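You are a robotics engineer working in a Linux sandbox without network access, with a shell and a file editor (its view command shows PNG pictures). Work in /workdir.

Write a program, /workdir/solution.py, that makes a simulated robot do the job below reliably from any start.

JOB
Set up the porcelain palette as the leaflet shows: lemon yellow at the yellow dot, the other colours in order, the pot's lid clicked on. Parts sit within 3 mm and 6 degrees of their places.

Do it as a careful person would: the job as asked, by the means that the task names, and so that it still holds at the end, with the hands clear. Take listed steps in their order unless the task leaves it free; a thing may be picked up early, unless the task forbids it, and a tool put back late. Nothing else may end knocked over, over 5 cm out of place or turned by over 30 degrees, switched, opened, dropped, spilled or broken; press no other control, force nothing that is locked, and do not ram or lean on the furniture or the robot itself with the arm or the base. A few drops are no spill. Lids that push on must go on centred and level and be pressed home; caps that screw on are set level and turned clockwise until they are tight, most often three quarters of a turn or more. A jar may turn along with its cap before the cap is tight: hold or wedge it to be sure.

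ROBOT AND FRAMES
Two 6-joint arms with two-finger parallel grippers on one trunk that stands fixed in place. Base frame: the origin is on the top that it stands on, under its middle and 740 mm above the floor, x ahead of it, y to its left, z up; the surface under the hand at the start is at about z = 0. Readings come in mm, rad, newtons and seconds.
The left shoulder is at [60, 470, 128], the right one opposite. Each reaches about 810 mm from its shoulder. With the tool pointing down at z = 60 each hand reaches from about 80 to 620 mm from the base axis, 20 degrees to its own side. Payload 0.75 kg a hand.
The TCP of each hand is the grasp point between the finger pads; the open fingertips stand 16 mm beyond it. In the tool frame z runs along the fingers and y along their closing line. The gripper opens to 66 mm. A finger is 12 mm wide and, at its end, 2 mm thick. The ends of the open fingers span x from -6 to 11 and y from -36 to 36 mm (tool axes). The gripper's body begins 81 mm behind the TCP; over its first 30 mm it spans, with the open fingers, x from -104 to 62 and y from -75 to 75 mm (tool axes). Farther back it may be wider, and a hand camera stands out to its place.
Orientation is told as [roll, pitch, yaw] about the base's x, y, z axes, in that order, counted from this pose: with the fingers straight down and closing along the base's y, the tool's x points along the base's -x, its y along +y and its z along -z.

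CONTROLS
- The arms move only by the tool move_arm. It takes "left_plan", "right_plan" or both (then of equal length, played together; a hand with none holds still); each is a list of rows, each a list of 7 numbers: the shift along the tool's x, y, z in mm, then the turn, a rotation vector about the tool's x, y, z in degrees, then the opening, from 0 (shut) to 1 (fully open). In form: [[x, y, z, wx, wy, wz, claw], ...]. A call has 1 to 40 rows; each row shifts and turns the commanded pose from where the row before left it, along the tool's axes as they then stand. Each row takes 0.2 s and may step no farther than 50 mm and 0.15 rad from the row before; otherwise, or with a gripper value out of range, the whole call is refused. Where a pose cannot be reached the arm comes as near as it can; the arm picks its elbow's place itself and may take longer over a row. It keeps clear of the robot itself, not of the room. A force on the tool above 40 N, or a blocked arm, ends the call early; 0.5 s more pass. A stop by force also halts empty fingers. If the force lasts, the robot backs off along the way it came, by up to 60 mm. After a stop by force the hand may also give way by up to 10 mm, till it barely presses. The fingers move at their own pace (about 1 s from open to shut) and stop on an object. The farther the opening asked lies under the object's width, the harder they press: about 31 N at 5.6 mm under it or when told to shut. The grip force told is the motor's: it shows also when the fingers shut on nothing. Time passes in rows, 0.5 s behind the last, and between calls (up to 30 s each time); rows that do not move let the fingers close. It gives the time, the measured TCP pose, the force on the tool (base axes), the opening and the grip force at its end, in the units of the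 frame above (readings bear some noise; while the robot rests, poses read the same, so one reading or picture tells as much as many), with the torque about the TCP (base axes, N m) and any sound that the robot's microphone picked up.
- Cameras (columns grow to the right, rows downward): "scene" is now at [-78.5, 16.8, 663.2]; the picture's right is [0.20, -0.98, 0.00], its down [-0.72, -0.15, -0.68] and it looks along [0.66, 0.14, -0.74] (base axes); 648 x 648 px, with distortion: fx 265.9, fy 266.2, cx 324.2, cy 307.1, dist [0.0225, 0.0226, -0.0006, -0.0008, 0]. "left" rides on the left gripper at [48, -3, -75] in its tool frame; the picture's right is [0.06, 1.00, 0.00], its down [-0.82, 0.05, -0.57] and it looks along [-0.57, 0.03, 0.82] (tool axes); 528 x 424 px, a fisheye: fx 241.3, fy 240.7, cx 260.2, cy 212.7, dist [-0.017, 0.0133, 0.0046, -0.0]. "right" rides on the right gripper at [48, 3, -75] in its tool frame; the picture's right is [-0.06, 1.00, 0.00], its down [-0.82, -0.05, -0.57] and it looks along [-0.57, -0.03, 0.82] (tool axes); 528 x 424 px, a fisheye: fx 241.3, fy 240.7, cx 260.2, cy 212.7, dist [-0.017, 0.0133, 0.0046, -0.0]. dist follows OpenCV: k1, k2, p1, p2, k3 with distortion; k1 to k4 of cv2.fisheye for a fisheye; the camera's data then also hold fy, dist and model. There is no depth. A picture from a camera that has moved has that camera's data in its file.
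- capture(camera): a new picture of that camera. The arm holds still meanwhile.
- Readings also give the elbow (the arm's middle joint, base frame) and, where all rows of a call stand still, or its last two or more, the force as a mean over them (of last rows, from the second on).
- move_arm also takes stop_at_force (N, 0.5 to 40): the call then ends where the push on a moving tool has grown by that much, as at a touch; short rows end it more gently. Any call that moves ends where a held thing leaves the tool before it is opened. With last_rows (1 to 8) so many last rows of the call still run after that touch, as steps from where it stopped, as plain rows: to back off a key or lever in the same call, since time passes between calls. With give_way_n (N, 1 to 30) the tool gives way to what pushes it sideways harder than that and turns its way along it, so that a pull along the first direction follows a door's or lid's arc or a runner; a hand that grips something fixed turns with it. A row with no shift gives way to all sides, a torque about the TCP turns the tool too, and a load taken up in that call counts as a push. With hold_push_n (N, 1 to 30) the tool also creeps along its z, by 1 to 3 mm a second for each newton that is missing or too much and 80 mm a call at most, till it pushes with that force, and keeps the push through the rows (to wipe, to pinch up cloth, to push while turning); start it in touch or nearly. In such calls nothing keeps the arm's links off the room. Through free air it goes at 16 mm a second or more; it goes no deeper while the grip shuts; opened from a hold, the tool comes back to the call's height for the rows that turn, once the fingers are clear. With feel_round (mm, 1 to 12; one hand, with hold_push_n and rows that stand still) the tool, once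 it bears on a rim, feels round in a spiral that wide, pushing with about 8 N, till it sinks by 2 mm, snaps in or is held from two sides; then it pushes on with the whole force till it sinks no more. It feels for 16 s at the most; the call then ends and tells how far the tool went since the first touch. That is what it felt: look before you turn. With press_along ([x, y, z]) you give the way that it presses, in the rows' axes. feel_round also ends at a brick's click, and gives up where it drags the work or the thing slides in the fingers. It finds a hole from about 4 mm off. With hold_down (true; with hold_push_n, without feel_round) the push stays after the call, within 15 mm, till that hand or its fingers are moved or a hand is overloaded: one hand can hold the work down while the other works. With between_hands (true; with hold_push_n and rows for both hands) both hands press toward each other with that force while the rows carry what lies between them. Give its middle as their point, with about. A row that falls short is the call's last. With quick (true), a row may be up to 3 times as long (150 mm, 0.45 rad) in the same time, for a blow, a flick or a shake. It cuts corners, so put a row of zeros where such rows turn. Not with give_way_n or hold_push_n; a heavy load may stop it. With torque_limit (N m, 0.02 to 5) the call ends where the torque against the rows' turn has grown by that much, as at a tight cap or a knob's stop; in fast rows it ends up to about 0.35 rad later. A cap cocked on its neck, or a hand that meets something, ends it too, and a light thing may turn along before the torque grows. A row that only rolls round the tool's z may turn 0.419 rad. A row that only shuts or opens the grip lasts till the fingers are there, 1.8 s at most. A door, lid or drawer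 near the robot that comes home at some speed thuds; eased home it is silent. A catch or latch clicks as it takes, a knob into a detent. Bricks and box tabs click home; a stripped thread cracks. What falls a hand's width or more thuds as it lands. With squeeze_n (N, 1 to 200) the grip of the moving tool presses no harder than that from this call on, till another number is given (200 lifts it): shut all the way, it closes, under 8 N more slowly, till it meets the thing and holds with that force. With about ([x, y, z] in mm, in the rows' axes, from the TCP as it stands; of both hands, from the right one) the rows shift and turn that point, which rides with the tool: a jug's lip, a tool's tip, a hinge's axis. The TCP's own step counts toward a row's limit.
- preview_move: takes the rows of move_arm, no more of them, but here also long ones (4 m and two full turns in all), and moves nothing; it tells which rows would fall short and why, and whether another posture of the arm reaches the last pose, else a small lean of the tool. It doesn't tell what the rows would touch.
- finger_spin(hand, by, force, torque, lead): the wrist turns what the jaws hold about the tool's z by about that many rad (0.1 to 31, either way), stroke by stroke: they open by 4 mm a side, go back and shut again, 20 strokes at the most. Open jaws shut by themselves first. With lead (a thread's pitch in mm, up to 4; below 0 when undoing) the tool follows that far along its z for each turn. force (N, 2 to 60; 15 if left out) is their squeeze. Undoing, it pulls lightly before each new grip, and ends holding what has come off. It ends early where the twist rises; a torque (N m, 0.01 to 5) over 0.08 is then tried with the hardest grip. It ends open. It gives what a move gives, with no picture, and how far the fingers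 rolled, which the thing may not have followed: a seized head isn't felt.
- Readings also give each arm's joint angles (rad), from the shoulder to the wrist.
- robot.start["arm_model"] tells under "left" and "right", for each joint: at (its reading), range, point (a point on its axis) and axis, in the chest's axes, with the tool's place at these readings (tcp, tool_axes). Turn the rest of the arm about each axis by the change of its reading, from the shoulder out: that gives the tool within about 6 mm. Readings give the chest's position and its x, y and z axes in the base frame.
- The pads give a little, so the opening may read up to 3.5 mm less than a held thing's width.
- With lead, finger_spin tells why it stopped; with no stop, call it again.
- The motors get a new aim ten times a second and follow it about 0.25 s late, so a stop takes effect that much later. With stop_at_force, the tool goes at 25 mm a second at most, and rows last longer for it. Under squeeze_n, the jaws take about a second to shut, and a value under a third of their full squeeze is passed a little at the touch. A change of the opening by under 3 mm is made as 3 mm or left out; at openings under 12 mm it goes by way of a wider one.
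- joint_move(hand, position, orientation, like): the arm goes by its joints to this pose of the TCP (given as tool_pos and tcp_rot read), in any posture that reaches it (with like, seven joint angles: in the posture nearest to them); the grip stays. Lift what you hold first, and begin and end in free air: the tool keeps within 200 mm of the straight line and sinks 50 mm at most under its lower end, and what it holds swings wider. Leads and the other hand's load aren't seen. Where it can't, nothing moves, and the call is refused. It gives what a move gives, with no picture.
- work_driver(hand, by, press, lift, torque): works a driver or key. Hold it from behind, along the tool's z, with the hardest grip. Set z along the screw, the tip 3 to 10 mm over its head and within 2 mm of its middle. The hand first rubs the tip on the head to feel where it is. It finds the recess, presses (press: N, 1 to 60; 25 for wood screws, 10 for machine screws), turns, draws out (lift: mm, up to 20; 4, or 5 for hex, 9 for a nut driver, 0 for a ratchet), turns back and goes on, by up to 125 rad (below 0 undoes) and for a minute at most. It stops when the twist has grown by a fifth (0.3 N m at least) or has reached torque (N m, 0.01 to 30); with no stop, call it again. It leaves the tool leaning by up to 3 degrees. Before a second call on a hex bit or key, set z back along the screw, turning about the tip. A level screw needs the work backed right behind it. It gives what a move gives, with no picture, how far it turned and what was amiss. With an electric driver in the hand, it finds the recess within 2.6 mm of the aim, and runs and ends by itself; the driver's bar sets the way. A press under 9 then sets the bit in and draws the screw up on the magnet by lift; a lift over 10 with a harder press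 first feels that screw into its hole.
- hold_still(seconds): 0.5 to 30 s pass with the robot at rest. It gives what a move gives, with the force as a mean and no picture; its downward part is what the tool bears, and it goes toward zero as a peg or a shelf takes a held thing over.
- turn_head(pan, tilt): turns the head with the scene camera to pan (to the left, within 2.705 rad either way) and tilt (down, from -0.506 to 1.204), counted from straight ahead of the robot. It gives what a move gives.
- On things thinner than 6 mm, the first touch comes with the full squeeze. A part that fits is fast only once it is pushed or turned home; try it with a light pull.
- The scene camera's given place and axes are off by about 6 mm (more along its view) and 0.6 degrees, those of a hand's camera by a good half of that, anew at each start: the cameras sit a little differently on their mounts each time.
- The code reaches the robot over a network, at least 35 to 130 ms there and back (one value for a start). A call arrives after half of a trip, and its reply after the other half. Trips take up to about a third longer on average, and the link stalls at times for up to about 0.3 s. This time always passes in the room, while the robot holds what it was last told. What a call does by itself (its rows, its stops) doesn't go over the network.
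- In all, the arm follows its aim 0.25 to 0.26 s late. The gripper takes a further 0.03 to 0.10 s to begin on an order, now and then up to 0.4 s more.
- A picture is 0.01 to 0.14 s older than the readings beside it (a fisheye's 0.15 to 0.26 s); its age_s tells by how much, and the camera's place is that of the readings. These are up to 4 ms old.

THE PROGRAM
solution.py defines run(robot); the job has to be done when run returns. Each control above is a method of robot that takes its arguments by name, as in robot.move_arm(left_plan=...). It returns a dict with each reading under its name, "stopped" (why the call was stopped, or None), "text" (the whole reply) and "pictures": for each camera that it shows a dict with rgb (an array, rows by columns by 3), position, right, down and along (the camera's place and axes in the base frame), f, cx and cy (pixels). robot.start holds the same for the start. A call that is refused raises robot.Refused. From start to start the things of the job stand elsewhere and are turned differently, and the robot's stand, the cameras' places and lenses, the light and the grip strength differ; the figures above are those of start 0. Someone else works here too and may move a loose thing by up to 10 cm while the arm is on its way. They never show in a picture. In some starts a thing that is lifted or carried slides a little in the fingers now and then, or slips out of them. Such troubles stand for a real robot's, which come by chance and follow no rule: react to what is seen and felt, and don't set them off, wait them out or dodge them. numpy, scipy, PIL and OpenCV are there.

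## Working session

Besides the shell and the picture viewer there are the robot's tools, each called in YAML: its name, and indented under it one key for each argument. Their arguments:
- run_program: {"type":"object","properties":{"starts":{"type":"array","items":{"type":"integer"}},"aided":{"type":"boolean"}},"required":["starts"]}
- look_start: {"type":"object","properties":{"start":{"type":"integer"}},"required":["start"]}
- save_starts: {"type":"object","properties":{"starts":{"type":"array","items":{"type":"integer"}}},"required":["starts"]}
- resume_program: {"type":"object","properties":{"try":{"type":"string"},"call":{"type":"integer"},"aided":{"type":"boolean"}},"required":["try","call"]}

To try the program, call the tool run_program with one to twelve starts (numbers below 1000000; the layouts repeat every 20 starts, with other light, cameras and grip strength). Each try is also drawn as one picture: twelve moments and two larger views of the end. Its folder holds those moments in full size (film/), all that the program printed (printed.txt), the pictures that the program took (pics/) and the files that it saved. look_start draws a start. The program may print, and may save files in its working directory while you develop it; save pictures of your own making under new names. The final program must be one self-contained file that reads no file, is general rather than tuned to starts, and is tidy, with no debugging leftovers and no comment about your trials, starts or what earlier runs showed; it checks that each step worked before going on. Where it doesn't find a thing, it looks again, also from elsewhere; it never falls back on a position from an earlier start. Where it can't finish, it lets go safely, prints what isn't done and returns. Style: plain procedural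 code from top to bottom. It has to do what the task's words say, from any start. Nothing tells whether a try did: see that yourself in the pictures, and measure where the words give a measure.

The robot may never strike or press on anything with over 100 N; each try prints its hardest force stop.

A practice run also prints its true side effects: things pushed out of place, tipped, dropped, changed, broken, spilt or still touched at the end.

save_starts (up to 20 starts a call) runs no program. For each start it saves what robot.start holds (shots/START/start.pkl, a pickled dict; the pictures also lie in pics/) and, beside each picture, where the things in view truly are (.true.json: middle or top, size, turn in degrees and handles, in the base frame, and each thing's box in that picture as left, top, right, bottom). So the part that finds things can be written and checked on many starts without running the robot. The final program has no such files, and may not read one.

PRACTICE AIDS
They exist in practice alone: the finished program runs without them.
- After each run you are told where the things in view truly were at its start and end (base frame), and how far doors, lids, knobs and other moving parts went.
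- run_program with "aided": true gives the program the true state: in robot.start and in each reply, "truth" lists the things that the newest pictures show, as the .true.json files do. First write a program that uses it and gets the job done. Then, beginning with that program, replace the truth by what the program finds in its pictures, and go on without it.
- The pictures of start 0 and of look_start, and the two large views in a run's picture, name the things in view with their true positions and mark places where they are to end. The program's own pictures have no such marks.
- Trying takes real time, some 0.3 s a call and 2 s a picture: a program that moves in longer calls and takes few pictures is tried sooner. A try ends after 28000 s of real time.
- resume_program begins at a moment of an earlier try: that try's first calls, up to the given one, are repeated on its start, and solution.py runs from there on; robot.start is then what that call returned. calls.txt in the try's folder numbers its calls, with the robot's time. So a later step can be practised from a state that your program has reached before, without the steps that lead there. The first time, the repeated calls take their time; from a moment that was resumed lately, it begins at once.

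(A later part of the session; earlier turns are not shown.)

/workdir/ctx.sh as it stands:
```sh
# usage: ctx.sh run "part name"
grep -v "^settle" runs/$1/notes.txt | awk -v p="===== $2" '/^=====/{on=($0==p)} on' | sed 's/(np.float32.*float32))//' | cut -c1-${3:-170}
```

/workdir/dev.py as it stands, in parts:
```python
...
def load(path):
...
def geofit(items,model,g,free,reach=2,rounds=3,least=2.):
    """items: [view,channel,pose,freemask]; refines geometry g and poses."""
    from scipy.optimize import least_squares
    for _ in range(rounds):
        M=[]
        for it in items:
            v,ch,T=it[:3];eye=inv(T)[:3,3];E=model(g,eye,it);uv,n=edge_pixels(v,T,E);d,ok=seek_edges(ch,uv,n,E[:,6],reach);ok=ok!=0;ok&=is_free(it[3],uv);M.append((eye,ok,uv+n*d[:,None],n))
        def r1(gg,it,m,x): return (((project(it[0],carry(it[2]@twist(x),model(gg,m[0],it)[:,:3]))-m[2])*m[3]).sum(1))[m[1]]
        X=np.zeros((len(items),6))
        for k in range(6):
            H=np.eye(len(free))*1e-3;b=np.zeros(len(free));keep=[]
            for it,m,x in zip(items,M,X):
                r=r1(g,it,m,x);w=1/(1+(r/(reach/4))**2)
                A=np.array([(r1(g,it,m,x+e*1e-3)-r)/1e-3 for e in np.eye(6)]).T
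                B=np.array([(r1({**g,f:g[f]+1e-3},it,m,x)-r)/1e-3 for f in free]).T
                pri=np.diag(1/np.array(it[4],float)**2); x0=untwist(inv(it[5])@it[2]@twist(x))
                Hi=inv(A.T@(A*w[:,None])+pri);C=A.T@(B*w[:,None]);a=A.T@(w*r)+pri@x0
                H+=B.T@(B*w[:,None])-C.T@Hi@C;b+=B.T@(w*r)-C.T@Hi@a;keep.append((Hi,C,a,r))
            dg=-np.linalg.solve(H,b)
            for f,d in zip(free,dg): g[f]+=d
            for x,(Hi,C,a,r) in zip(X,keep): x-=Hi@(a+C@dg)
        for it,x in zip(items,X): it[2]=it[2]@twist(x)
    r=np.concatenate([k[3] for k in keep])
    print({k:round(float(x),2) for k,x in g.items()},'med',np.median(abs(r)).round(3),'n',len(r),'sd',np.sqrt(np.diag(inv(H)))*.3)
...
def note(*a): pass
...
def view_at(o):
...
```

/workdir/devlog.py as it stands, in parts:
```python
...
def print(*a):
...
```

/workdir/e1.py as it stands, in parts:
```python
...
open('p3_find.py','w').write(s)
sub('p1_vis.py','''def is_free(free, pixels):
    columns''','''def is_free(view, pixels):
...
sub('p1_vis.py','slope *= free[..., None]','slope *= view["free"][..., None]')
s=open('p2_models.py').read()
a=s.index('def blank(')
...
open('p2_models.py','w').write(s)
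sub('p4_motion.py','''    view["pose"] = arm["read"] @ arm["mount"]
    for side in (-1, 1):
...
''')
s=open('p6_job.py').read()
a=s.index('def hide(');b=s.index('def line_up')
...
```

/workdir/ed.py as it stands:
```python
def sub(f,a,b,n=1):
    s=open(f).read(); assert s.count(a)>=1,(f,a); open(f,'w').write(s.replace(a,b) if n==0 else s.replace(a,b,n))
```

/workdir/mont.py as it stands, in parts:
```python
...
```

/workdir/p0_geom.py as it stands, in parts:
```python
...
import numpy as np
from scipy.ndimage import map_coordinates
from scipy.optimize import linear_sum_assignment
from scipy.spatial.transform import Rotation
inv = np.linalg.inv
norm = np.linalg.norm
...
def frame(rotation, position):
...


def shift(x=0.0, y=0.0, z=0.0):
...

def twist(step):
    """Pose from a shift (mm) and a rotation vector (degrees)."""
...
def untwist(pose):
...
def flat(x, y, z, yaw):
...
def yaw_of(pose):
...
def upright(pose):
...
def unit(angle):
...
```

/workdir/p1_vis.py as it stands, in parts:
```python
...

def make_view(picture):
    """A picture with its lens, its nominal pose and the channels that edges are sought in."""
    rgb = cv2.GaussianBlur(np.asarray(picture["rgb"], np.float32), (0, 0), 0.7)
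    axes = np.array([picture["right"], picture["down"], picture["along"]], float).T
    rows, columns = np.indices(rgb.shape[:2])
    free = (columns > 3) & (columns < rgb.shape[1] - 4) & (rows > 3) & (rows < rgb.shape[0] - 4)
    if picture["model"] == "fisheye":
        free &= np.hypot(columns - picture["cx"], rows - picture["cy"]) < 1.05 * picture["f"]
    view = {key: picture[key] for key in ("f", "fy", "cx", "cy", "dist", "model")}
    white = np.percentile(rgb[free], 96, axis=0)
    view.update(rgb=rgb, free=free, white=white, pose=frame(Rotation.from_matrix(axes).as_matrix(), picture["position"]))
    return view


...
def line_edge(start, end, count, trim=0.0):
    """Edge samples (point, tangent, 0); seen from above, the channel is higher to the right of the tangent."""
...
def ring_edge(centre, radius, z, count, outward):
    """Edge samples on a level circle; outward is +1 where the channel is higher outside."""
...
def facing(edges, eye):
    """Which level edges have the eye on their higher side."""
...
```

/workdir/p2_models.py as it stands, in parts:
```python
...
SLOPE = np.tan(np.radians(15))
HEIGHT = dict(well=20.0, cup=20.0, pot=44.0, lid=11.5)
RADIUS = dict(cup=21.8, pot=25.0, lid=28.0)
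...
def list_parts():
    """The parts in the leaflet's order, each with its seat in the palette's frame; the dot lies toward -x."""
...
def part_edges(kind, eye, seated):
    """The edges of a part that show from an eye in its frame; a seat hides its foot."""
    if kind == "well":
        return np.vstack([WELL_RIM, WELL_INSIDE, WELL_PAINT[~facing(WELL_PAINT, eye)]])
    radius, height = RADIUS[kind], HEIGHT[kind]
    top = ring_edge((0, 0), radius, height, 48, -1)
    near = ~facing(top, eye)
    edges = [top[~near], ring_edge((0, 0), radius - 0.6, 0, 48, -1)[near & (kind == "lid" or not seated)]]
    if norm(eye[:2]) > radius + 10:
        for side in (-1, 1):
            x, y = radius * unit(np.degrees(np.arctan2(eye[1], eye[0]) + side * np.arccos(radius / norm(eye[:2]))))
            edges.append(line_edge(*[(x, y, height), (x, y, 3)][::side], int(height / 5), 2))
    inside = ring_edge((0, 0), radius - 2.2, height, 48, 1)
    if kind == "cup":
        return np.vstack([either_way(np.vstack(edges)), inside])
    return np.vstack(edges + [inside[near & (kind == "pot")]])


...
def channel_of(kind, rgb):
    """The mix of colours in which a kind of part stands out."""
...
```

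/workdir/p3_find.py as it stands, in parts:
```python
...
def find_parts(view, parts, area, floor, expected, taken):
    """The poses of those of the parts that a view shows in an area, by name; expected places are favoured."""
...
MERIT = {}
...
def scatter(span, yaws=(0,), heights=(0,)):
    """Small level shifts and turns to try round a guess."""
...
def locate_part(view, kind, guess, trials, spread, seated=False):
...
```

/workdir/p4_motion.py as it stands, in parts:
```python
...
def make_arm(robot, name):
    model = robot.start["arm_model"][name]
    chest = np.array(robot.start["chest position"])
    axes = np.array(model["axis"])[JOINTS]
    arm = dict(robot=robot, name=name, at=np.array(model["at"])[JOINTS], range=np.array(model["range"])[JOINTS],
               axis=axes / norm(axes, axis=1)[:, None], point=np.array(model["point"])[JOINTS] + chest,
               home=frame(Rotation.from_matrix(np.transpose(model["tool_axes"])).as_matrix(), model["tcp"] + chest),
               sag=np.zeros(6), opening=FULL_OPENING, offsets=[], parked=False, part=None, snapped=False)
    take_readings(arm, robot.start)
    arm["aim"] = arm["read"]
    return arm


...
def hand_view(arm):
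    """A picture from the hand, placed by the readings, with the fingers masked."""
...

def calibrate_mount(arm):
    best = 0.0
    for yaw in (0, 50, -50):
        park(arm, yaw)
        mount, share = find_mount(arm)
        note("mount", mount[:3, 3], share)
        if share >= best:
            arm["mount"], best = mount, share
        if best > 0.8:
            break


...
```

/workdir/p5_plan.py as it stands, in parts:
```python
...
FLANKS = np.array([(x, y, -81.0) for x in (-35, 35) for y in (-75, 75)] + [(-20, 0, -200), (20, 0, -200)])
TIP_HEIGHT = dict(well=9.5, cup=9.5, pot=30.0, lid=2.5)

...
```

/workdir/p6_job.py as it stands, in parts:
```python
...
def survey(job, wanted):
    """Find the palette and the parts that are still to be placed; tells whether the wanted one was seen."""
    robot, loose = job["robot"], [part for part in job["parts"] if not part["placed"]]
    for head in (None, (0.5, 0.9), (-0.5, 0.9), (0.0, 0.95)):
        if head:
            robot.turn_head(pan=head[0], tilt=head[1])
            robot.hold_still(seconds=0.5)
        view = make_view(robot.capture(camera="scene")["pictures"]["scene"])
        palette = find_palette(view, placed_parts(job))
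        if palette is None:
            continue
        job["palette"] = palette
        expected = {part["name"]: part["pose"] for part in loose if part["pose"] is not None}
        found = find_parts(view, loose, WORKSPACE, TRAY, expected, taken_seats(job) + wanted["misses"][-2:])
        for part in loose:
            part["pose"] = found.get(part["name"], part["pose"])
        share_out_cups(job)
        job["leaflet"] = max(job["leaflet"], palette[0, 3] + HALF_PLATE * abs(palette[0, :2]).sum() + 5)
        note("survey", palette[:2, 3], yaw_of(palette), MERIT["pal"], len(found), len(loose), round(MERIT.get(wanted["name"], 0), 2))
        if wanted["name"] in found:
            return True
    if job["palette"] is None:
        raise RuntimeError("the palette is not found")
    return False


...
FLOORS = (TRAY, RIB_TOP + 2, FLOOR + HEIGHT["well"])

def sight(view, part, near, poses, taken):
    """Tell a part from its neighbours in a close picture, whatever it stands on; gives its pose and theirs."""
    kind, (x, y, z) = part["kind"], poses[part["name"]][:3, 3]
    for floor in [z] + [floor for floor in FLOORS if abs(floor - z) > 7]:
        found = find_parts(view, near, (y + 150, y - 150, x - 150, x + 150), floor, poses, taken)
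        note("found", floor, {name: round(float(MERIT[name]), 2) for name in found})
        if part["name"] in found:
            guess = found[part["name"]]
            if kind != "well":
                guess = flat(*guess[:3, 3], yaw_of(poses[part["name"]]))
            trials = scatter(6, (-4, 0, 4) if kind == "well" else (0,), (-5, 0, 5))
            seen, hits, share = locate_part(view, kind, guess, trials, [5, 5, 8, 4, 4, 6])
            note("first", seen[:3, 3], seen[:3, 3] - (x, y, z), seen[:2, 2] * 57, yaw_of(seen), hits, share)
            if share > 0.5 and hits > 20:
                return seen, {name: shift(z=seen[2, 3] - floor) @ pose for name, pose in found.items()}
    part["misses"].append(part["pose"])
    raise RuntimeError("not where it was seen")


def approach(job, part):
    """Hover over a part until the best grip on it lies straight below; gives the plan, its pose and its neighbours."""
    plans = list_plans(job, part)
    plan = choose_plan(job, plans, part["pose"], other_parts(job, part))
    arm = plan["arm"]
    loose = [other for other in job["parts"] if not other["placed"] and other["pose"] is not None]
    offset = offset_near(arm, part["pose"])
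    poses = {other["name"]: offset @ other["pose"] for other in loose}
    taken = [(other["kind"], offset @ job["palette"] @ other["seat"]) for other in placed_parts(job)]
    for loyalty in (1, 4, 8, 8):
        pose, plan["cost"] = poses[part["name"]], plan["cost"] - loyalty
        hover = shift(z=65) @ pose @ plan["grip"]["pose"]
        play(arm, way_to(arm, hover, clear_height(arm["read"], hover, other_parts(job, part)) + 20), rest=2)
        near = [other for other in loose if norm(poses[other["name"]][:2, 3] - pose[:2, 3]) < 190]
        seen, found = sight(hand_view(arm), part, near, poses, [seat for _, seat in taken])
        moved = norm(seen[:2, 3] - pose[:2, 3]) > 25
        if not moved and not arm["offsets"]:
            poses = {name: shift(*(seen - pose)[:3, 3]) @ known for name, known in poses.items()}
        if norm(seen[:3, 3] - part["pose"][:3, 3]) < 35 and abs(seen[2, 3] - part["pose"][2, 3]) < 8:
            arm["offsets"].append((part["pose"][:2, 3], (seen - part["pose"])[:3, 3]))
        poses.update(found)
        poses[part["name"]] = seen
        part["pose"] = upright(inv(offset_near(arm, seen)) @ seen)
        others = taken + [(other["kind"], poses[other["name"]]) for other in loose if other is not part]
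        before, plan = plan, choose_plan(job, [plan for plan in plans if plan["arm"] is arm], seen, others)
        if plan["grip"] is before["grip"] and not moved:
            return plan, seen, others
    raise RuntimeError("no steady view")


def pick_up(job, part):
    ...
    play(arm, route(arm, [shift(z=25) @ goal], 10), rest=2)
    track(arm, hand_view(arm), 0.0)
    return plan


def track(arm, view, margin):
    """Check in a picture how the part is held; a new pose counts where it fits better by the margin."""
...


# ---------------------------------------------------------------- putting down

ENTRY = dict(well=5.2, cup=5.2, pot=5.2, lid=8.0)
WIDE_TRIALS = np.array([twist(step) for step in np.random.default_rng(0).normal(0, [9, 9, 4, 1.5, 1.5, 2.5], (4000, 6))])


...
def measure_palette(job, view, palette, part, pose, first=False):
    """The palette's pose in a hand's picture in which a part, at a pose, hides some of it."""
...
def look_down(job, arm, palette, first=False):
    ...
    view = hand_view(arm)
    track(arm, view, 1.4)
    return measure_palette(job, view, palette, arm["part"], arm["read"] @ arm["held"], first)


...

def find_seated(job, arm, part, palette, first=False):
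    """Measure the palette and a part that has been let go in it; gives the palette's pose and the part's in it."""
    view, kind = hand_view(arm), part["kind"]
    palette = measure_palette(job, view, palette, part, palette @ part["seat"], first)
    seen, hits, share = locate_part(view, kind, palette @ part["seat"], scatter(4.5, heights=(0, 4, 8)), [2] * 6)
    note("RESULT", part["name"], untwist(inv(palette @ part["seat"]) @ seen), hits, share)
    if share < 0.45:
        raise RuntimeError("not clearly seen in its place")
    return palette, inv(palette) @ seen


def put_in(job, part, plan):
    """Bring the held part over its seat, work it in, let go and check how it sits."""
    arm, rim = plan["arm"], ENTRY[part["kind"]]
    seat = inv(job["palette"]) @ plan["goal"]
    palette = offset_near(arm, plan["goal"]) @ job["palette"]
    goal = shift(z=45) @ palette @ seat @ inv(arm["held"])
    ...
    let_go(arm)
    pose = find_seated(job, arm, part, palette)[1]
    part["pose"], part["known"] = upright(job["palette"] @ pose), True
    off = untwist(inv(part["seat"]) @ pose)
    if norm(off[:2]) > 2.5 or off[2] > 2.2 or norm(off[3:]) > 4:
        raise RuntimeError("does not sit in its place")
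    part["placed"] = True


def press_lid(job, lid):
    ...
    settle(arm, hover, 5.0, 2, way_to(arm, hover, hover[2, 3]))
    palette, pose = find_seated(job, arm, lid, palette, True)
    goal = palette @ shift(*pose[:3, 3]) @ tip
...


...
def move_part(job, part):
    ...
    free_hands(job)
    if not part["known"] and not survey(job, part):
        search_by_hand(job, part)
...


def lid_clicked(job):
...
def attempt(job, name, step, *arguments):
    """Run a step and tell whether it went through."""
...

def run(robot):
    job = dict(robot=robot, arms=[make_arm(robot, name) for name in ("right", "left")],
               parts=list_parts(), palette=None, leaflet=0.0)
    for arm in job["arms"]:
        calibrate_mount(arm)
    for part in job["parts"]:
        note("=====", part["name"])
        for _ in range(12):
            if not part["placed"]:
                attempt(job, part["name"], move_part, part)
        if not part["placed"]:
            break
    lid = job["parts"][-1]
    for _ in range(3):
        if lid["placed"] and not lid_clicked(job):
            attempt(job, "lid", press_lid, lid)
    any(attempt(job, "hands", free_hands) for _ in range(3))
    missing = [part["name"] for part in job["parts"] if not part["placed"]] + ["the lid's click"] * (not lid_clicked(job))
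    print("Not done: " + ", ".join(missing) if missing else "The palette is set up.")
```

View /workdir/v/a.png

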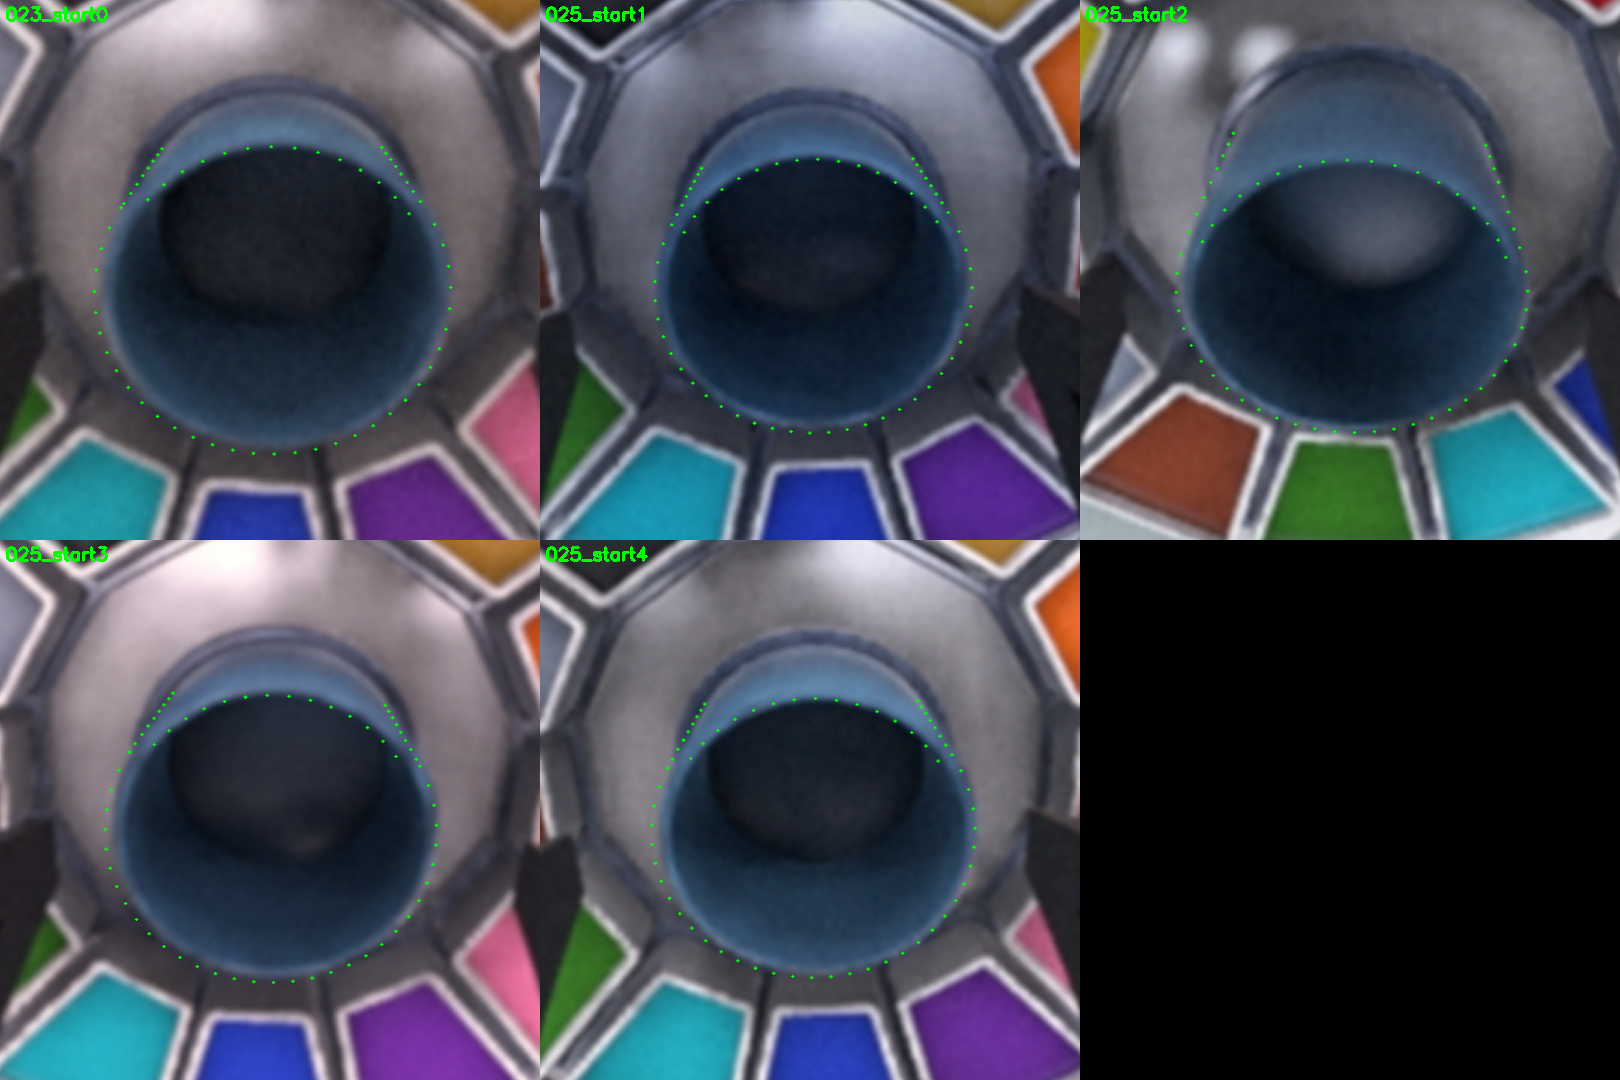

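```bash
cd /workdir && cat > t39.py <<'EOF'
from t23 import *
def model(g,eye,it):
    r,h=g['r'],g['h'];top=ring_edge((0,0),r,h,48,-1);near=~facing(ring_edge((0,0),25,44,48,-1),eye)
    E=[top[~near],ring_edge((0,0),g['ri'],h,48,1)[near]]
    if not it[6]: E.append(ring_edge((0,0),g['rb'],0,48,-1)[near])
    if norm(eye[:2])>35:
        for side in(-1,1):
            x,y=r*unit(np.degrees(np.arctan2(eye[1],eye[0])+side*np.arccos(25/norm(eye[:2]))))
            E.append(line_edge(*[(x,y,h),(x,y,8)][::side],8,2))
    return np.vstack(E)
for tags in(('seat',),('seat','first','second')):
    items=[]
    for o in S:
        if o['kind']=='pot' and o['tag'] in tags:
            v=view_at(o);T=inv(v['pose'])@o['ref'];s=o['tag']=='seat'
            items.append([v,channel_of('pot',v['rgb']),T,v,[.3,.3,.3,.1,.1,.01] if s else [3,3,3,3,3,.01],T,s])
    g=dict(r=24.5,h=44.,ri=22.8,rb=24.4);print(len(items));geofit(items,model,g,['r','h','ri','rb'][:3+(len(tags)>1)],3,3)
EOF
sed -i 's/is_free(it\[3\],uv)/is_free(it[3],uv)/' dev.py; python3 t39.py; grep -h gripped runs/02[35]_start*/notes.txt | awk '{print $2}' | sort -n | uniq -c | tr '\n' ' '
```

```text
5
{'r': 24.61, 'h': 43.1, 'ri': 22.6, 'rb': 24.4} med 0.344 n 320 sd [0.03 0.1  0.03]
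19
{'r': 24.98, 'h': 42.23, 'ri': 22.48, 'rb': 24.56} med 0.198 n 1439 sd [0.02 0.09 0.02 0.05]
      1 37.70       1 37.80       1 38.10       2 41.60       3 42.20       2 42.40       1 42.50      10 42.80       4 42.90       1 47.70       1 48.20       1 48.30       1 48.60       2 48.80       2 49.00      26 49.10      38 49.20      25 49.30       1 54.40       1 54.70       1 54.80       1 54.90       1 55.00 
```

```bash
cd /workdir && cat > e2.py <<'EOF'
from ed import sub
sub('p2_models.py','pot=44.0','pot=42.2')
sub('p2_models.py','inside = ring_edge((0, 0), radius - 2.2, height, 48, 1)','inside = ring_edge((0, 0), radius - (2.2 if kind == "cup" else 2.5), height, 48, 1)')
sub('p5_plan.py','pot=30.0','pot=28.0')
s=open('p6_job.py').read()
a=s.index('def track(');b=s.index('# ---------------------------------------------------------------- putting down')
s=s[:a]+'''def slides(held, turns):
    """How a held part may have slid down the pads and swung between them."""
    return [inv(held) @ twist([x, 0, 10 + z, 0, turn, 0]) @ shift(z=-10) @ held
            for x in np.arange(-6, 6.1, 1.5) for z in np.arange(-1.5, 11, 1.5) for turn in turns]


def track(arm, view, fresh=False):
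    """Check in a picture how the part is held; its known pose stands unless another fits clearly better."""
    kind, pose = arm["part"]["kind"], arm["read"] @ arm["held"]
    if arm["width"] < 25:
        raise RuntimeError("slipped out")
    fits = [locate_part(view, kind, pose, [], [spread] * 6) for spread in (0.02, 2)]
    if fits[0][2] < 0.3:
        fits += [locate_part(view, kind, pose, slides(arm["held"], turns), [2, 2, 2, 1, 1, 1])
                 for turns in ([0], [-12, -8, -4, 4, 8, 12])]
    weights = (0.0, 1.0, 0.85, 0.75) if fresh else (1.4, 1.0, 1.0, 0.92)
    seen, hits, share = max(zip(fits, weights), key=lambda pair: pair[0][1] * pair[1])[0]
    note("held", untwist(inv(pose) @ fits[1][0]), [fit[1] for fit in fits], share, arm["width"], *(["SLID", untwist(inv(pose) @ seen)] if seen is not fits[0][0] and (not fresh or seen is not fits[1][0]) else []))
    if share < 0.3:
        raise RuntimeError("not clearly seen in the hand")
    slid = untwist(arm["grip"] @ inv(arm["read"]) @ seen)
    if norm(slid[:3]) > 14 or norm(slid[3:]) > 12:
        raise RuntimeError("has slid too far in the fingers")
    if seen is not fits[0][0]:
        arm["held"] = inv(arm["read"]) @ seen


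'''+s[b:]
s=s.replace('track(arm, hand_view(arm), 0.0)','track(arm, hand_view(arm), True)').replace('track(arm, view, 1.4)','track(arm, view)')
open('p6_job.py','w').write(s)
EOF
python3 e2.py; (python3 t36.py 0 & python3 t36.py 1; wait); python3 t37.py | sed 's/np.int64//g'
```

```text
well (0,) 63 ratio [0.89 0.91 1.   1.03 1.05] tight share [0.57 0.83 0.94] free ok 63 tight ok 63 combo [(63), (63), (63), (63)] tight z [-0.36 -0.12  0.24]
well (1, 2) 126 ratio [0.44 0.54 0.72 0.9  1.06] tight share [0.33 0.59 0.77] free ok 19 tight ok 116 combo [(33), (28), (23), (21)] tight z [-0.53  0.33  1.03]
well (3,) 63 ratio [0.49 0.58 0.66 0.75 0.79] tight share [0.4  0.56 0.68] free ok 0 tight ok 41 combo [(0), (0), (0), (0)] tight z [-0.41  0.26  1.  ]
cup (0,) 20 ratio [0.91 0.96 0.99 1.01 1.01] tight share [0.72 0.87 0.95] free ok 20 tight ok 20 combo [(20), (20), (20), (20)] tight z [-0.7  -0.22  0.35]
cup (1, 2) 40 ratio [0.52 0.63 0.73 0.84 0.98] tight share [0.46 0.59 0.8 ] free ok 16 tight ok 39 combo [(17), (16), (16), (16)] tight z [-0.2   0.11  0.7 ]
cup (3,) 20 ratio [0.54 0.57 0.67 0.79 0.86] tight share [0.51 0.61 0.69] free ok 0 tight ok 10 combo [(0), (0), (0), (0)] tight z [-0.15  0.11  1.21]
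pot (0,) 5 ratio [0.9  0.91 0.95 0.99 1.  ] tight share [0.86 0.91 0.97] free ok 5 tight ok 5 combo [(5), (5), (5), (5)] tight z [-0.2  -0.12  0.12]
pot (1, 2) 10 ratio [0.45 0.47 0.63 0.81 0.82] tight share [0.44 0.53 0.75] free ok 1 tight ok 3 combo [(1), (1), (1), (1)] tight z [0.03 0.26 0.34]
pot (3,) 5 ratio [0.42 0.43 0.44 0.46 0.46] tight share [0.39 0.42 0.45] free ok 0 tight ok 4 combo [(0), (0), (0), (0)] tight z [0.01 0.06 0.27]
lid (0,) 13 ratio [0.88 0.92 1.   1.05 1.05] tight share [0.71 0.88 1.  ] free ok 13 tight ok 13 combo [(13), (13), (13), (13)] tight z [-0.57 -0.25  0.2 ]
lid (1, 2) 26 ratio [0.55 0.67 0.97 1.02 1.06] tight share [0.4  0.83 1.  ] free ok 25 tight ok 24 combo [(24), (24), (24), (24)] tight z [-0.17  0.14  0.46]
lid (3,) 13 ratio [0.3  0.35 0.94 0.99 1.  ] tight share [0.23 0.88 0.96] free ok 2 tight ok 11 combo [(8), (7), (7), (5)] tight z [-0.03  0.47  0.92]
```

```bash
cd /workdir && cat > t40.py <<'EOF'
from t23 import *
tag=sys.argv[1]
for kind in('well','cup','pot','lid'):
    X=[o for o in S if o['tag']==tag and o['kind']==kind];R=[]
    for o in X:
        v=view_at(o)
        b=locate_part(v,kind,o['guess'],scatter(6, (-4, 0, 4) if kind == "well" else (0,), (-5, 0, 5)),[5,5,8,4,4,6]) if tag=='first' else locate_part(v,kind,o['guess'],scatter(3),[3]*6)
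        R.append((round(b[2],2),b[1],o['run'][4:],o['id'],o['name'],round(o['old'][2],2)))
    R.sort();print(tag,kind,len(R),R[len(R)//2][0],R[:8])
EOF
(python3 t40.py first > o1.txt & python3 t40.py second > o2.txt; wait); cat o1.txt o2.txt; sh ctx.sh 025_start2 "slate grey" | grep -v -E "^(bear|height|held|off|palette|#view)" | head -50
```

```text
first well 98 0.91 [(0.48, 54, 'start2', 137, 'slate grey', 0.51), (0.49, 61, 'start2', 141, 'slate grey', 0.51), (0.54, 60, 'start2', 142, 'slate grey', 0.55), (0.59, 73, 'start2', 136, 'slate grey', 0.58), (0.65, 80, 'start2', 140, 'slate grey', 0.67), (0.81, 91, 'start1', 28, 'ochre', 0.89), (0.82, 89, 'start4', 44, 'scarlet', 0.99), (0.85, 95, 'start1', 75, 'ultramarine', 0.98)]
first cup 23 0.97 [(0.85, 88, 'start3', 168, 'cup 4', 0.84), (0.87, 90, 'start3', 159, 'cup 3', 0.89), (0.91, 95, 'start1', 164, 'cup 2', 0.99), (0.94, 98, 'start1', 173, 'cup 3', 0.93), (0.94, 98, 'start2', 177, 'cup 2', 0.99), (0.94, 98, 'start2', 196, 'cup 4', 0.94), (0.95, 99, 'start1', 155, 'cup 1', 0.95), (0.95, 99, 'start4', 176, 'cup 3', 0.96)]
first pot 7 1.0 [(0.95, 73, 'start1', 194, 'pot', 0.95), (0.98, 81, 'start2', 207, 'pot', 0.98), (0.99, 79, 'start0', 171, 'pot', 0.99), (1.0, 78, 'start4', 198, 'pot', 1.0), (1.0, 81, 'start3', 178, 'pot', 1.0), (1.0, 82, 'start1', 191, 'pot', 1.0), (1.0, 82, 'start4', 195, 'pot', 1.0)]
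first lid 5 1.0 [(0.9, 47, 'start1', 203, 'lid', 0.88), (0.96, 50, 'start2', 216, 'lid', 0.96), (1.0, 52, 'start0', 180, 'lid', 1.0), (1.0, 52, 'start3', 188, 'lid', 1.0), (1.0, 52, 'start4', 209, 'lid', 1.0)]
second well 91 0.87 [(0.1, 11, 'start2', 65, 'violet', 0.08), (0.4, 45, 'start2', 143, 'slate grey', 0.44), (0.46, 52, 'start2', 138, 'slate grey', 0.26), (0.61, 68, 'start0', 40, 'scarlet', 0.76), (0.73, 82, 'start4', 122, 'slate grey', 0.76), (0.74, 83, 'start4', 4, 'lemon yellow', 0.98), (0.75, 84, 'start3', 41, 'scarlet', 0.93), (0.78, 87, 'start0', 16, 'ochre', 0.91)]
second cup 22 0.88 [(0.78, 81, 'start1', 152, 'cup 1', 0.76), (0.78, 81, 'start4', 140, 'cup 1', 0.76), (0.8, 83, 'start1', 156, 'cup 1', 0.84), (0.81, 84, 'start1', 146, 'cup 1', 0.8), (0.81, 84, 'start1', 165, 'cup 2', 0.71), (0.85, 88, 'start3', 160, 'cup 3', 0.93), (0.86, 89, 'start0', 141, 'cup 2', 0.91), (0.86, 89, 'start3', 151, 'cup 2', 0.82)]
second pot 7 0.99 [(0.96, 76, 'start1', 195, 'pot', 0.97), (0.98, 79, 'start2', 208, 'pot', 0.98), (0.99, 78, 'start4', 199, 'pot', 0.99), (0.99, 79, 'start4', 196, 'pot', 1.0), (1.0, 78, 'start0', 172, 'pot', 1.0), (1.0, 79, 'start1', 192, 'pot', 1.0), (1.0, 79, 'start3', 179, 'pot', 1.0)]
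second lid 5 0.96 [(0.92, 48, 'start3', 189, 'lid', 0.94), (0.94, 49, 'start0', 181, 'lid', 0.94), (0.96, 50, 'start1', 204, 'lid', 0.96), (0.98, 51, 'start4', 210, 'lid', 0.98), (1.0, 52, 'start2', 217, 'lid', 1.0)]
===== slate grey
survey [356.8  -9.1] -2.37  8 8 0.90
plan left 2.69 True [ -31.3   -0.  -177.3]
found 6.07 {'slate grey': 0.91, 'cup 1': 1.04}
first [320.6 390.6   9.1] [9. 0. 3.] [1.2 1.4] 82.14 74 0.87
plan left 1.69 True [ -31.3   -0.  -177.3]
second [322.1 392.6   8.3] [1.6 1.7] 82.08 72 0.85 30.00
gripped 49.10 31.30
seated? [-0.6  0.1 -0.1  0.2  0.2  0.2]
RESULT slate grey [ 1.6  1.4  2.3  0.2 -1.1 -0.1] 70 0.82
PRINT slate grey: does not sit in its place
plan right 1.30 True [ -15.7   -0.  -179.3]
found 11.80 {'slate grey': 0.56}
first [287.  -43.6  25.2] [-21.7  26.8  13.3] [-3.3  1.7] 119.64 49 0.58
plan right 0.02 True [ -15.7   -0.  -179.3]
found 25.15 {'slate grey': 0.63}
first [289.5 -29.2  35.9] [ 2.5 14.4 10.8] [-3.2  2.4] 119.21 43 0.51
plan right -3.64 True [ -15.7   -0.  -179.3]
second [290.8 -29.8  36.2] [-3.8  5.9] 119.38 22 0.26 30.00
PRINT slate grey: not clearly seen
survey [356.7  -9.1] -2.34  8 8 0.54
plan right 2.60 True [ 0. 10.  0.]
found 5.50 {'slate grey': 0.57}
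first [301.3 -76.3  -4.8] [ -8.9  -6.6 -10.3] [1.5 0.8] -106.35 57 0.67
plan right 4.51 False [  0.   0. -90.]
found -4.76 {'slate grey': 0.55}
first [292.7 -43.7   5.9] [-8.6 32.5 10.7] [-0.5  2.2] 118.81 43 0.51
plan right 0.07 True [ 0. 10.  0.]
found 5.90 {'slate grey': 0.6}
first [284.  -33.6   6. ] [-8.7 10.1  0.1] [-1.  -2.1] 118.59 47 0.55
plan right -5.24 True [ 0. 10.  0.]
second [287.4 -32.    8.6] [-0.2 -4.1] 119.43 37 0.44 4.42
PRINT slate grey: not clearly seen
survey [356.7  -9.1] -2.33  8 8 0.57
plan right 3.03 True [ -31.3   -0.  -177.3]
found 5.62 {'slate grey': 0.65}
first [310.3 -69.8  12. ] [  8.8 -10.3   6.4] [1.  1.7] 148.06 77 0.91
PRINT slate grey: no grip is free and within reach
survey [356.9  -9.2] -2.33  8 8 0.65
plan right 2.97 True [ -31.3   -0.  -177.3]
found 11.99 {'slate grey': 0.58}
first [310.  -70.3  12.1] [-0.3 -0.5  0.1] [0.8 1.3] 148.45 78 0.92
plan right 1.37 True [ -31.3   -0.  -177.3]
second [309.9 -69.5  10.5] [-0.   1.3] 148.52 66 0.78 9.94
gripped 49.10 31.10
seated? [ 0.2  0.5  0.5 -0.4  0.  -0.1]
RESULT slate grey [-0.4  0.1 -0.1  0.1 -0.1  0.1] 71 0.84
```

```bash
cd /workdir && cat > t41.py <<'EOF'
from t23 import *
D=[]
for o in [o for o in S if o['tag']=='second'][int(sys.argv[1])::2]:
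    v=view_at(o);kind=o['kind']
    a=locate_part(v,kind,o['guess'],scatter(3),[3]*6)
    b=locate_part(v,kind,o['guess'],scatter(6,(-3,0,3) if kind=='well' else (0,),(-4,0,4)),[3]*6)
    d=untwist(inv(a[0])@b[0]);D.append(untwist(inv(o['guess'])@b[0]))
    if norm(d[:3])>1 or a[2]<.72: print(o['run'],o['id'],o['name'],a[1:],b[1:],d,D[-1])
print(np.percentile(np.abs(D),[50,90,100],axis=0))
EOF
(python3 t41.py 0 > o1.txt & python3 t41.py 1 > o2.txt; wait); cat o1.txt o2.txt
```

```text
023_start0 40 scarlet (68, 0.6071428571428571) (68, 0.6071428571428571) [-0.  0.  0.  0.  0. -0.] [ 0.28  0.93 -0.92 -0.55 -0.93 -0.4 ]
025_start2 65 violet (11, 0.09821428571428571) (15, 0.13392857142857142) [-2.03 -1.68 -4.61  2.92  0.26 -2.4 ] [-5.92 -3.28 -4.73  0.69 -0.15  1.87]
025_start2 143 slate grey (45, 0.4017857142857143) (44, 0.39285714285714285) [-0.08 -0.02  0.03 -0.07  0.27 -0.02] [ 1.72  1.17  0.68  1.23 -3.23  1.21]
[[0.89 0.85 0.49 0.55 0.55 0.18]
 [1.93 2.09 1.24 1.23 1.39 0.52]
 [5.92 3.28 4.73 2.39 3.27 1.87]]
025_start2 138 slate grey (52, 0.4642857142857143) (53, 0.4732142857142857) [ 0.24  0.28  0.3   0.73 -0.42 -0.24] [ 5.98  4.29  0.15  0.91  0.69 -0.26]
[[1.06 0.79 0.66 0.69 0.55 0.18]
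 [2.5  2.21 2.66 1.67 1.65 0.54]
 [5.98 4.29 3.99 4.97 5.7  0.71]]
```

```bash
cd /workdir && cat > e3.py <<'EOF'
from ed import sub
s=open('p6_job.py').read()
a=s.index('def sight(');b=s.index('def approach(')
s=s[:a]+'''def random_trials(spread):
    return np.array([twist(step) for step in np.random.default_rng(0).normal(0, spread, (4000, 6))])


def sight(view, part, near, poses, taken):
    """Tell a part from its neighbours in a close picture, whatever it stands on; gives its pose and theirs."""
    kind, expected = part["kind"], poses[part["name"]]
    x, y, z = expected[:3, 3]
    level = (scatter(6, (-4, 0, 4) if kind == "well" else (0,), (-5, 0, 5)), [5, 5, 8, 4, 4, 6])
    aslant = (random_trials([7, 7, 7, 13, 13, 7]), [5, 5, 8, 8, 8, 8])
    for trials, spread in (level, aslant):
        for floor in [z] + [floor for floor in FLOORS if abs(floor - z) > 7]:
            found = find_parts(view, near, (y + 150, y - 150, x - 150, x + 150), floor, poses, taken)
            note("found", floor, {name: round(float(MERIT[name]), 2) for name in found})
            guesses = [shift(z=floor - z) @ expected]
            if part["name"] in found:
                spot = found[part["name"]]
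                guesses.append(spot if kind == "well" else flat(*spot[:3, 3], yaw_of(expected)))
            seen, hits, share = max((locate_part(view, kind, guess, trials, spread) for guess in guesses), key=lambda fit: fit[2] * (fit[1] > 25))
            note("first", seen[:3, 3], seen[:3, 3] - (x, y, z), seen[:2, 2] * 57, yaw_of(seen), hits, share)
            if share > 0.7 and hits > 25:
                return seen, {name: shift(z=seen[2, 3] - floor) @ pose for name, pose in found.items()}
    part["misses"].append(part["pose"])
    raise RuntimeError("not where it was seen")


'''+s[b:]
s=s.replace('''WIDE_TRIALS = np.array([twist(step) for step in np.random.default_rng(0).normal(0, [9, 9, 4, 1.5, 1.5, 2.5], (4000, 6))])
''','''WIDE_TRIALS = random_trials([9, 9, 4, 1.5, 1.5, 2.5])
''')
a=s.index('def find_seated(');b=s.index('def put_in(')
s=s[:a]+'''def find_seated(job, arm, part, palette, first=False):
    """Measure a part that has been let go in the palette; gives the palette's pose, the part's in it, and if it is home."""
    view, kind = hand_view(arm), part["kind"]
    palette = measure_palette(job, view, palette, part, palette @ part["seat"], first)
    seat = palette @ part["seat"]
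    seen, hits, share = locate_part(view, kind, seat, scatter(4.5, heights=(0, 4, 8)), [2] * 6, True)
    at_home = locate_part(view, kind, seat, scatter(1.5), [0.7, 0.7, 0.4, 0.3, 0.3, 1], True)[1]
    off = untwist(inv(seat) @ seen)
    note("RESULT", part["name"], off, hits, share, at_home / max(hits, 1))
    if share < 0.45:
        raise RuntimeError("not clearly seen in its place")
    home = norm(off[:2]) < 2.5 and off[2] < 2.2 and norm(off[3:]) < 4 and (at_home > 0.84 * hits or kind == "lid")
    return palette, inv(palette) @ seen, home


'''+s[b:]
s=s.replace('''    pose = find_seated(job, arm, part, palette)[1]
    part["pose"], part["known"] = upright(job["palette"] @ pose), True
    off = untwist(inv(part["seat"]) @ pose)
    if norm(off[:2]) > 2.5 or off[2] > 2.2 or norm(off[3:]) > 4:
        raise RuntimeError("does not sit in its place")
    part["placed"] = True
''','''    part["pose"], part["known"] = plan["goal"], True
    _, pose, part["placed"] = find_seated(job, arm, part, palette)
    if not part["placed"]:
        part["pose"] = upright(job["palette"] @ pose)
        raise RuntimeError("does not sit in its place")
''')
s=s.replace('palette, pose = find_seated(job, arm, lid, palette, True)','palette, pose, _ = find_seated(job, arm, lid, palette, True)')
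s=s.replace('''        for part in loose:
            part["pose"] = found.get(part["name"], part["pose"])
''','''        for part in loose:
            if part["name"] in found and not part["known"]:
                part["pose"] = found[part["name"]]
''').replace('''        if wanted["name"] in found:
            return True
    if job''','''        if wanted["known"] or wanted["name"] in found:
            return True
    if job''').replace('if not part["known"] and not survey(job, part):','if not survey(job, part):')
a=s.index('def run(robot)')
s=s[:a]+'''def run(robot):
    job = dict(robot=robot, arms=[make_arm(robot, name) for name in ("right", "left")],
               parts=list_parts(), palette=None, leaflet=0.0)
    pot, lid = job["parts"][-2:]
    for arm in job["arms"]:
        attempt(job, "hand camera", calibrate_mount, arm)
    for part in job["parts"] * 2:
        if not part["placed"]: note("=====", part["name"])
        for _ in range(8):
            if not part["placed"] and (part is not lid or pot["placed"]):
                attempt(job, part["name"], move_part, part)
    for _ in range(3):
        if lid["placed"] and not lid_clicked(job):
            attempt(job, "lid", press_lid, lid)
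    any(attempt(job, "hands", free_hands) for _ in range(3))
    missing = [part["name"] for part in job["parts"] if not part["placed"]] + ["the lid's click"] * (not lid_clicked(job))
    print("Not done: " + ", ".join(missing) if missing else "The palette is set up.")
'''
open('p6_job.py','w').write(s)
sub('p4_motion.py','def calibrate_mount(arm):','def calibrate_mount(job, arm):')
sub('p4_motion.py','''    arm["aim"] = arm["read"]
    return arm''','''    arm.update(aim=arm["read"], mount=inv(arm["read"]) @ camera_pose(robot.start["pictures"][name]))
    return arm''')
sub('p4_motion.py','''    best = 0.0
''','''    best = 0.4
''')
sub('p1_vis.py','''def make_view(picture):''','''def camera_pose(picture):
    axes = np.array([picture["right"], picture["down"], picture["along"]], float).T
    return frame(Rotation.from_matrix(axes).as_matrix(), picture["position"])


def make_view(picture):''')
sub('p1_vis.py','''    axes = np.array([picture["right"], picture["down"], picture["along"]], float).T
    rows''','''    rows''')
sub('p1_vis.py','''    white = np.percentile(rgb[free], 96, axis=0)
    view.update(rgb=rgb, free=free, white=white, pose=frame(Rotation.from_matrix(axes).as_matrix(), picture["position"]))
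    return view''','''    return dict(view, rgb=rgb, free=free, white=np.percentile(rgb[free], 96, axis=0), pose=camera_pose(picture))''')
sub('p0_geom.py','from scipy.ndimage import map_coordinates\n','')
EOF
python3 e3.py; grep -h "^mount" runs/02*/notes.txt; python3 - <<'EOF'
import pickle
d=pickle.load(open('/workdir/shots/0/start.pkl','rb'));print(d.keys(),d['pictures'].keys(),d['pictures']['left'].keys())
EOF
```

```text
mount [ 48.4  -0.9 -77.7] 0.99
mount [ 45.4  -0.7 -75.6] 0.94
mount [ 46.2   0.2 -72.1] 0.97
mount [ 43.1  -3.7 -68.6] 0.87
mount [ 48.4  -0.9 -77.7] 0.99
mount [ 45.3  -0.8 -75.6] 0.96
mount [ 49.6   1.6 -77.7] 0.99
mount [ 47.1  -0.3 -70.8] 0.96
mount [ 44.2   0.9 -71.9] 0.96
mount [ 47.   -0.6 -73.5] 1.00
mount [ 48.4  -1.  -77.8] 0.99
mount [ 45.4  -0.9 -75.6] 0.96
mount [ 46.2   2.8 -78. ] 0.97
mount [ 51.8  -3.1 -76.7] 1.00
dict_keys(['stopped', 'text', 'time_s', 'left_tool_pos', 'left_tcp_rot', 'left_wrist_force', 'left_ft_torque', 'left_grip_width', 'left_grip_force', 'left_joint angles', 'left_elbow', 'right_tool_pos', 'right_tcp_rot', 'right_wrist_force', 'right_ft_torque', 'right_grip_width', 'right_grip_force', 'right_joint angles', 'right_elbow', 'chest position', 'chest axes', 'head pan, tilt', 'pictures', 'arm_model']) dict_keys(['scene', 'right', 'left']) dict_keys(['position', 'right', 'down', 'along', 'f', 'cx', 'cy', 'fy', 'dist', 'model', 'age_s', 'rgb'])
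```

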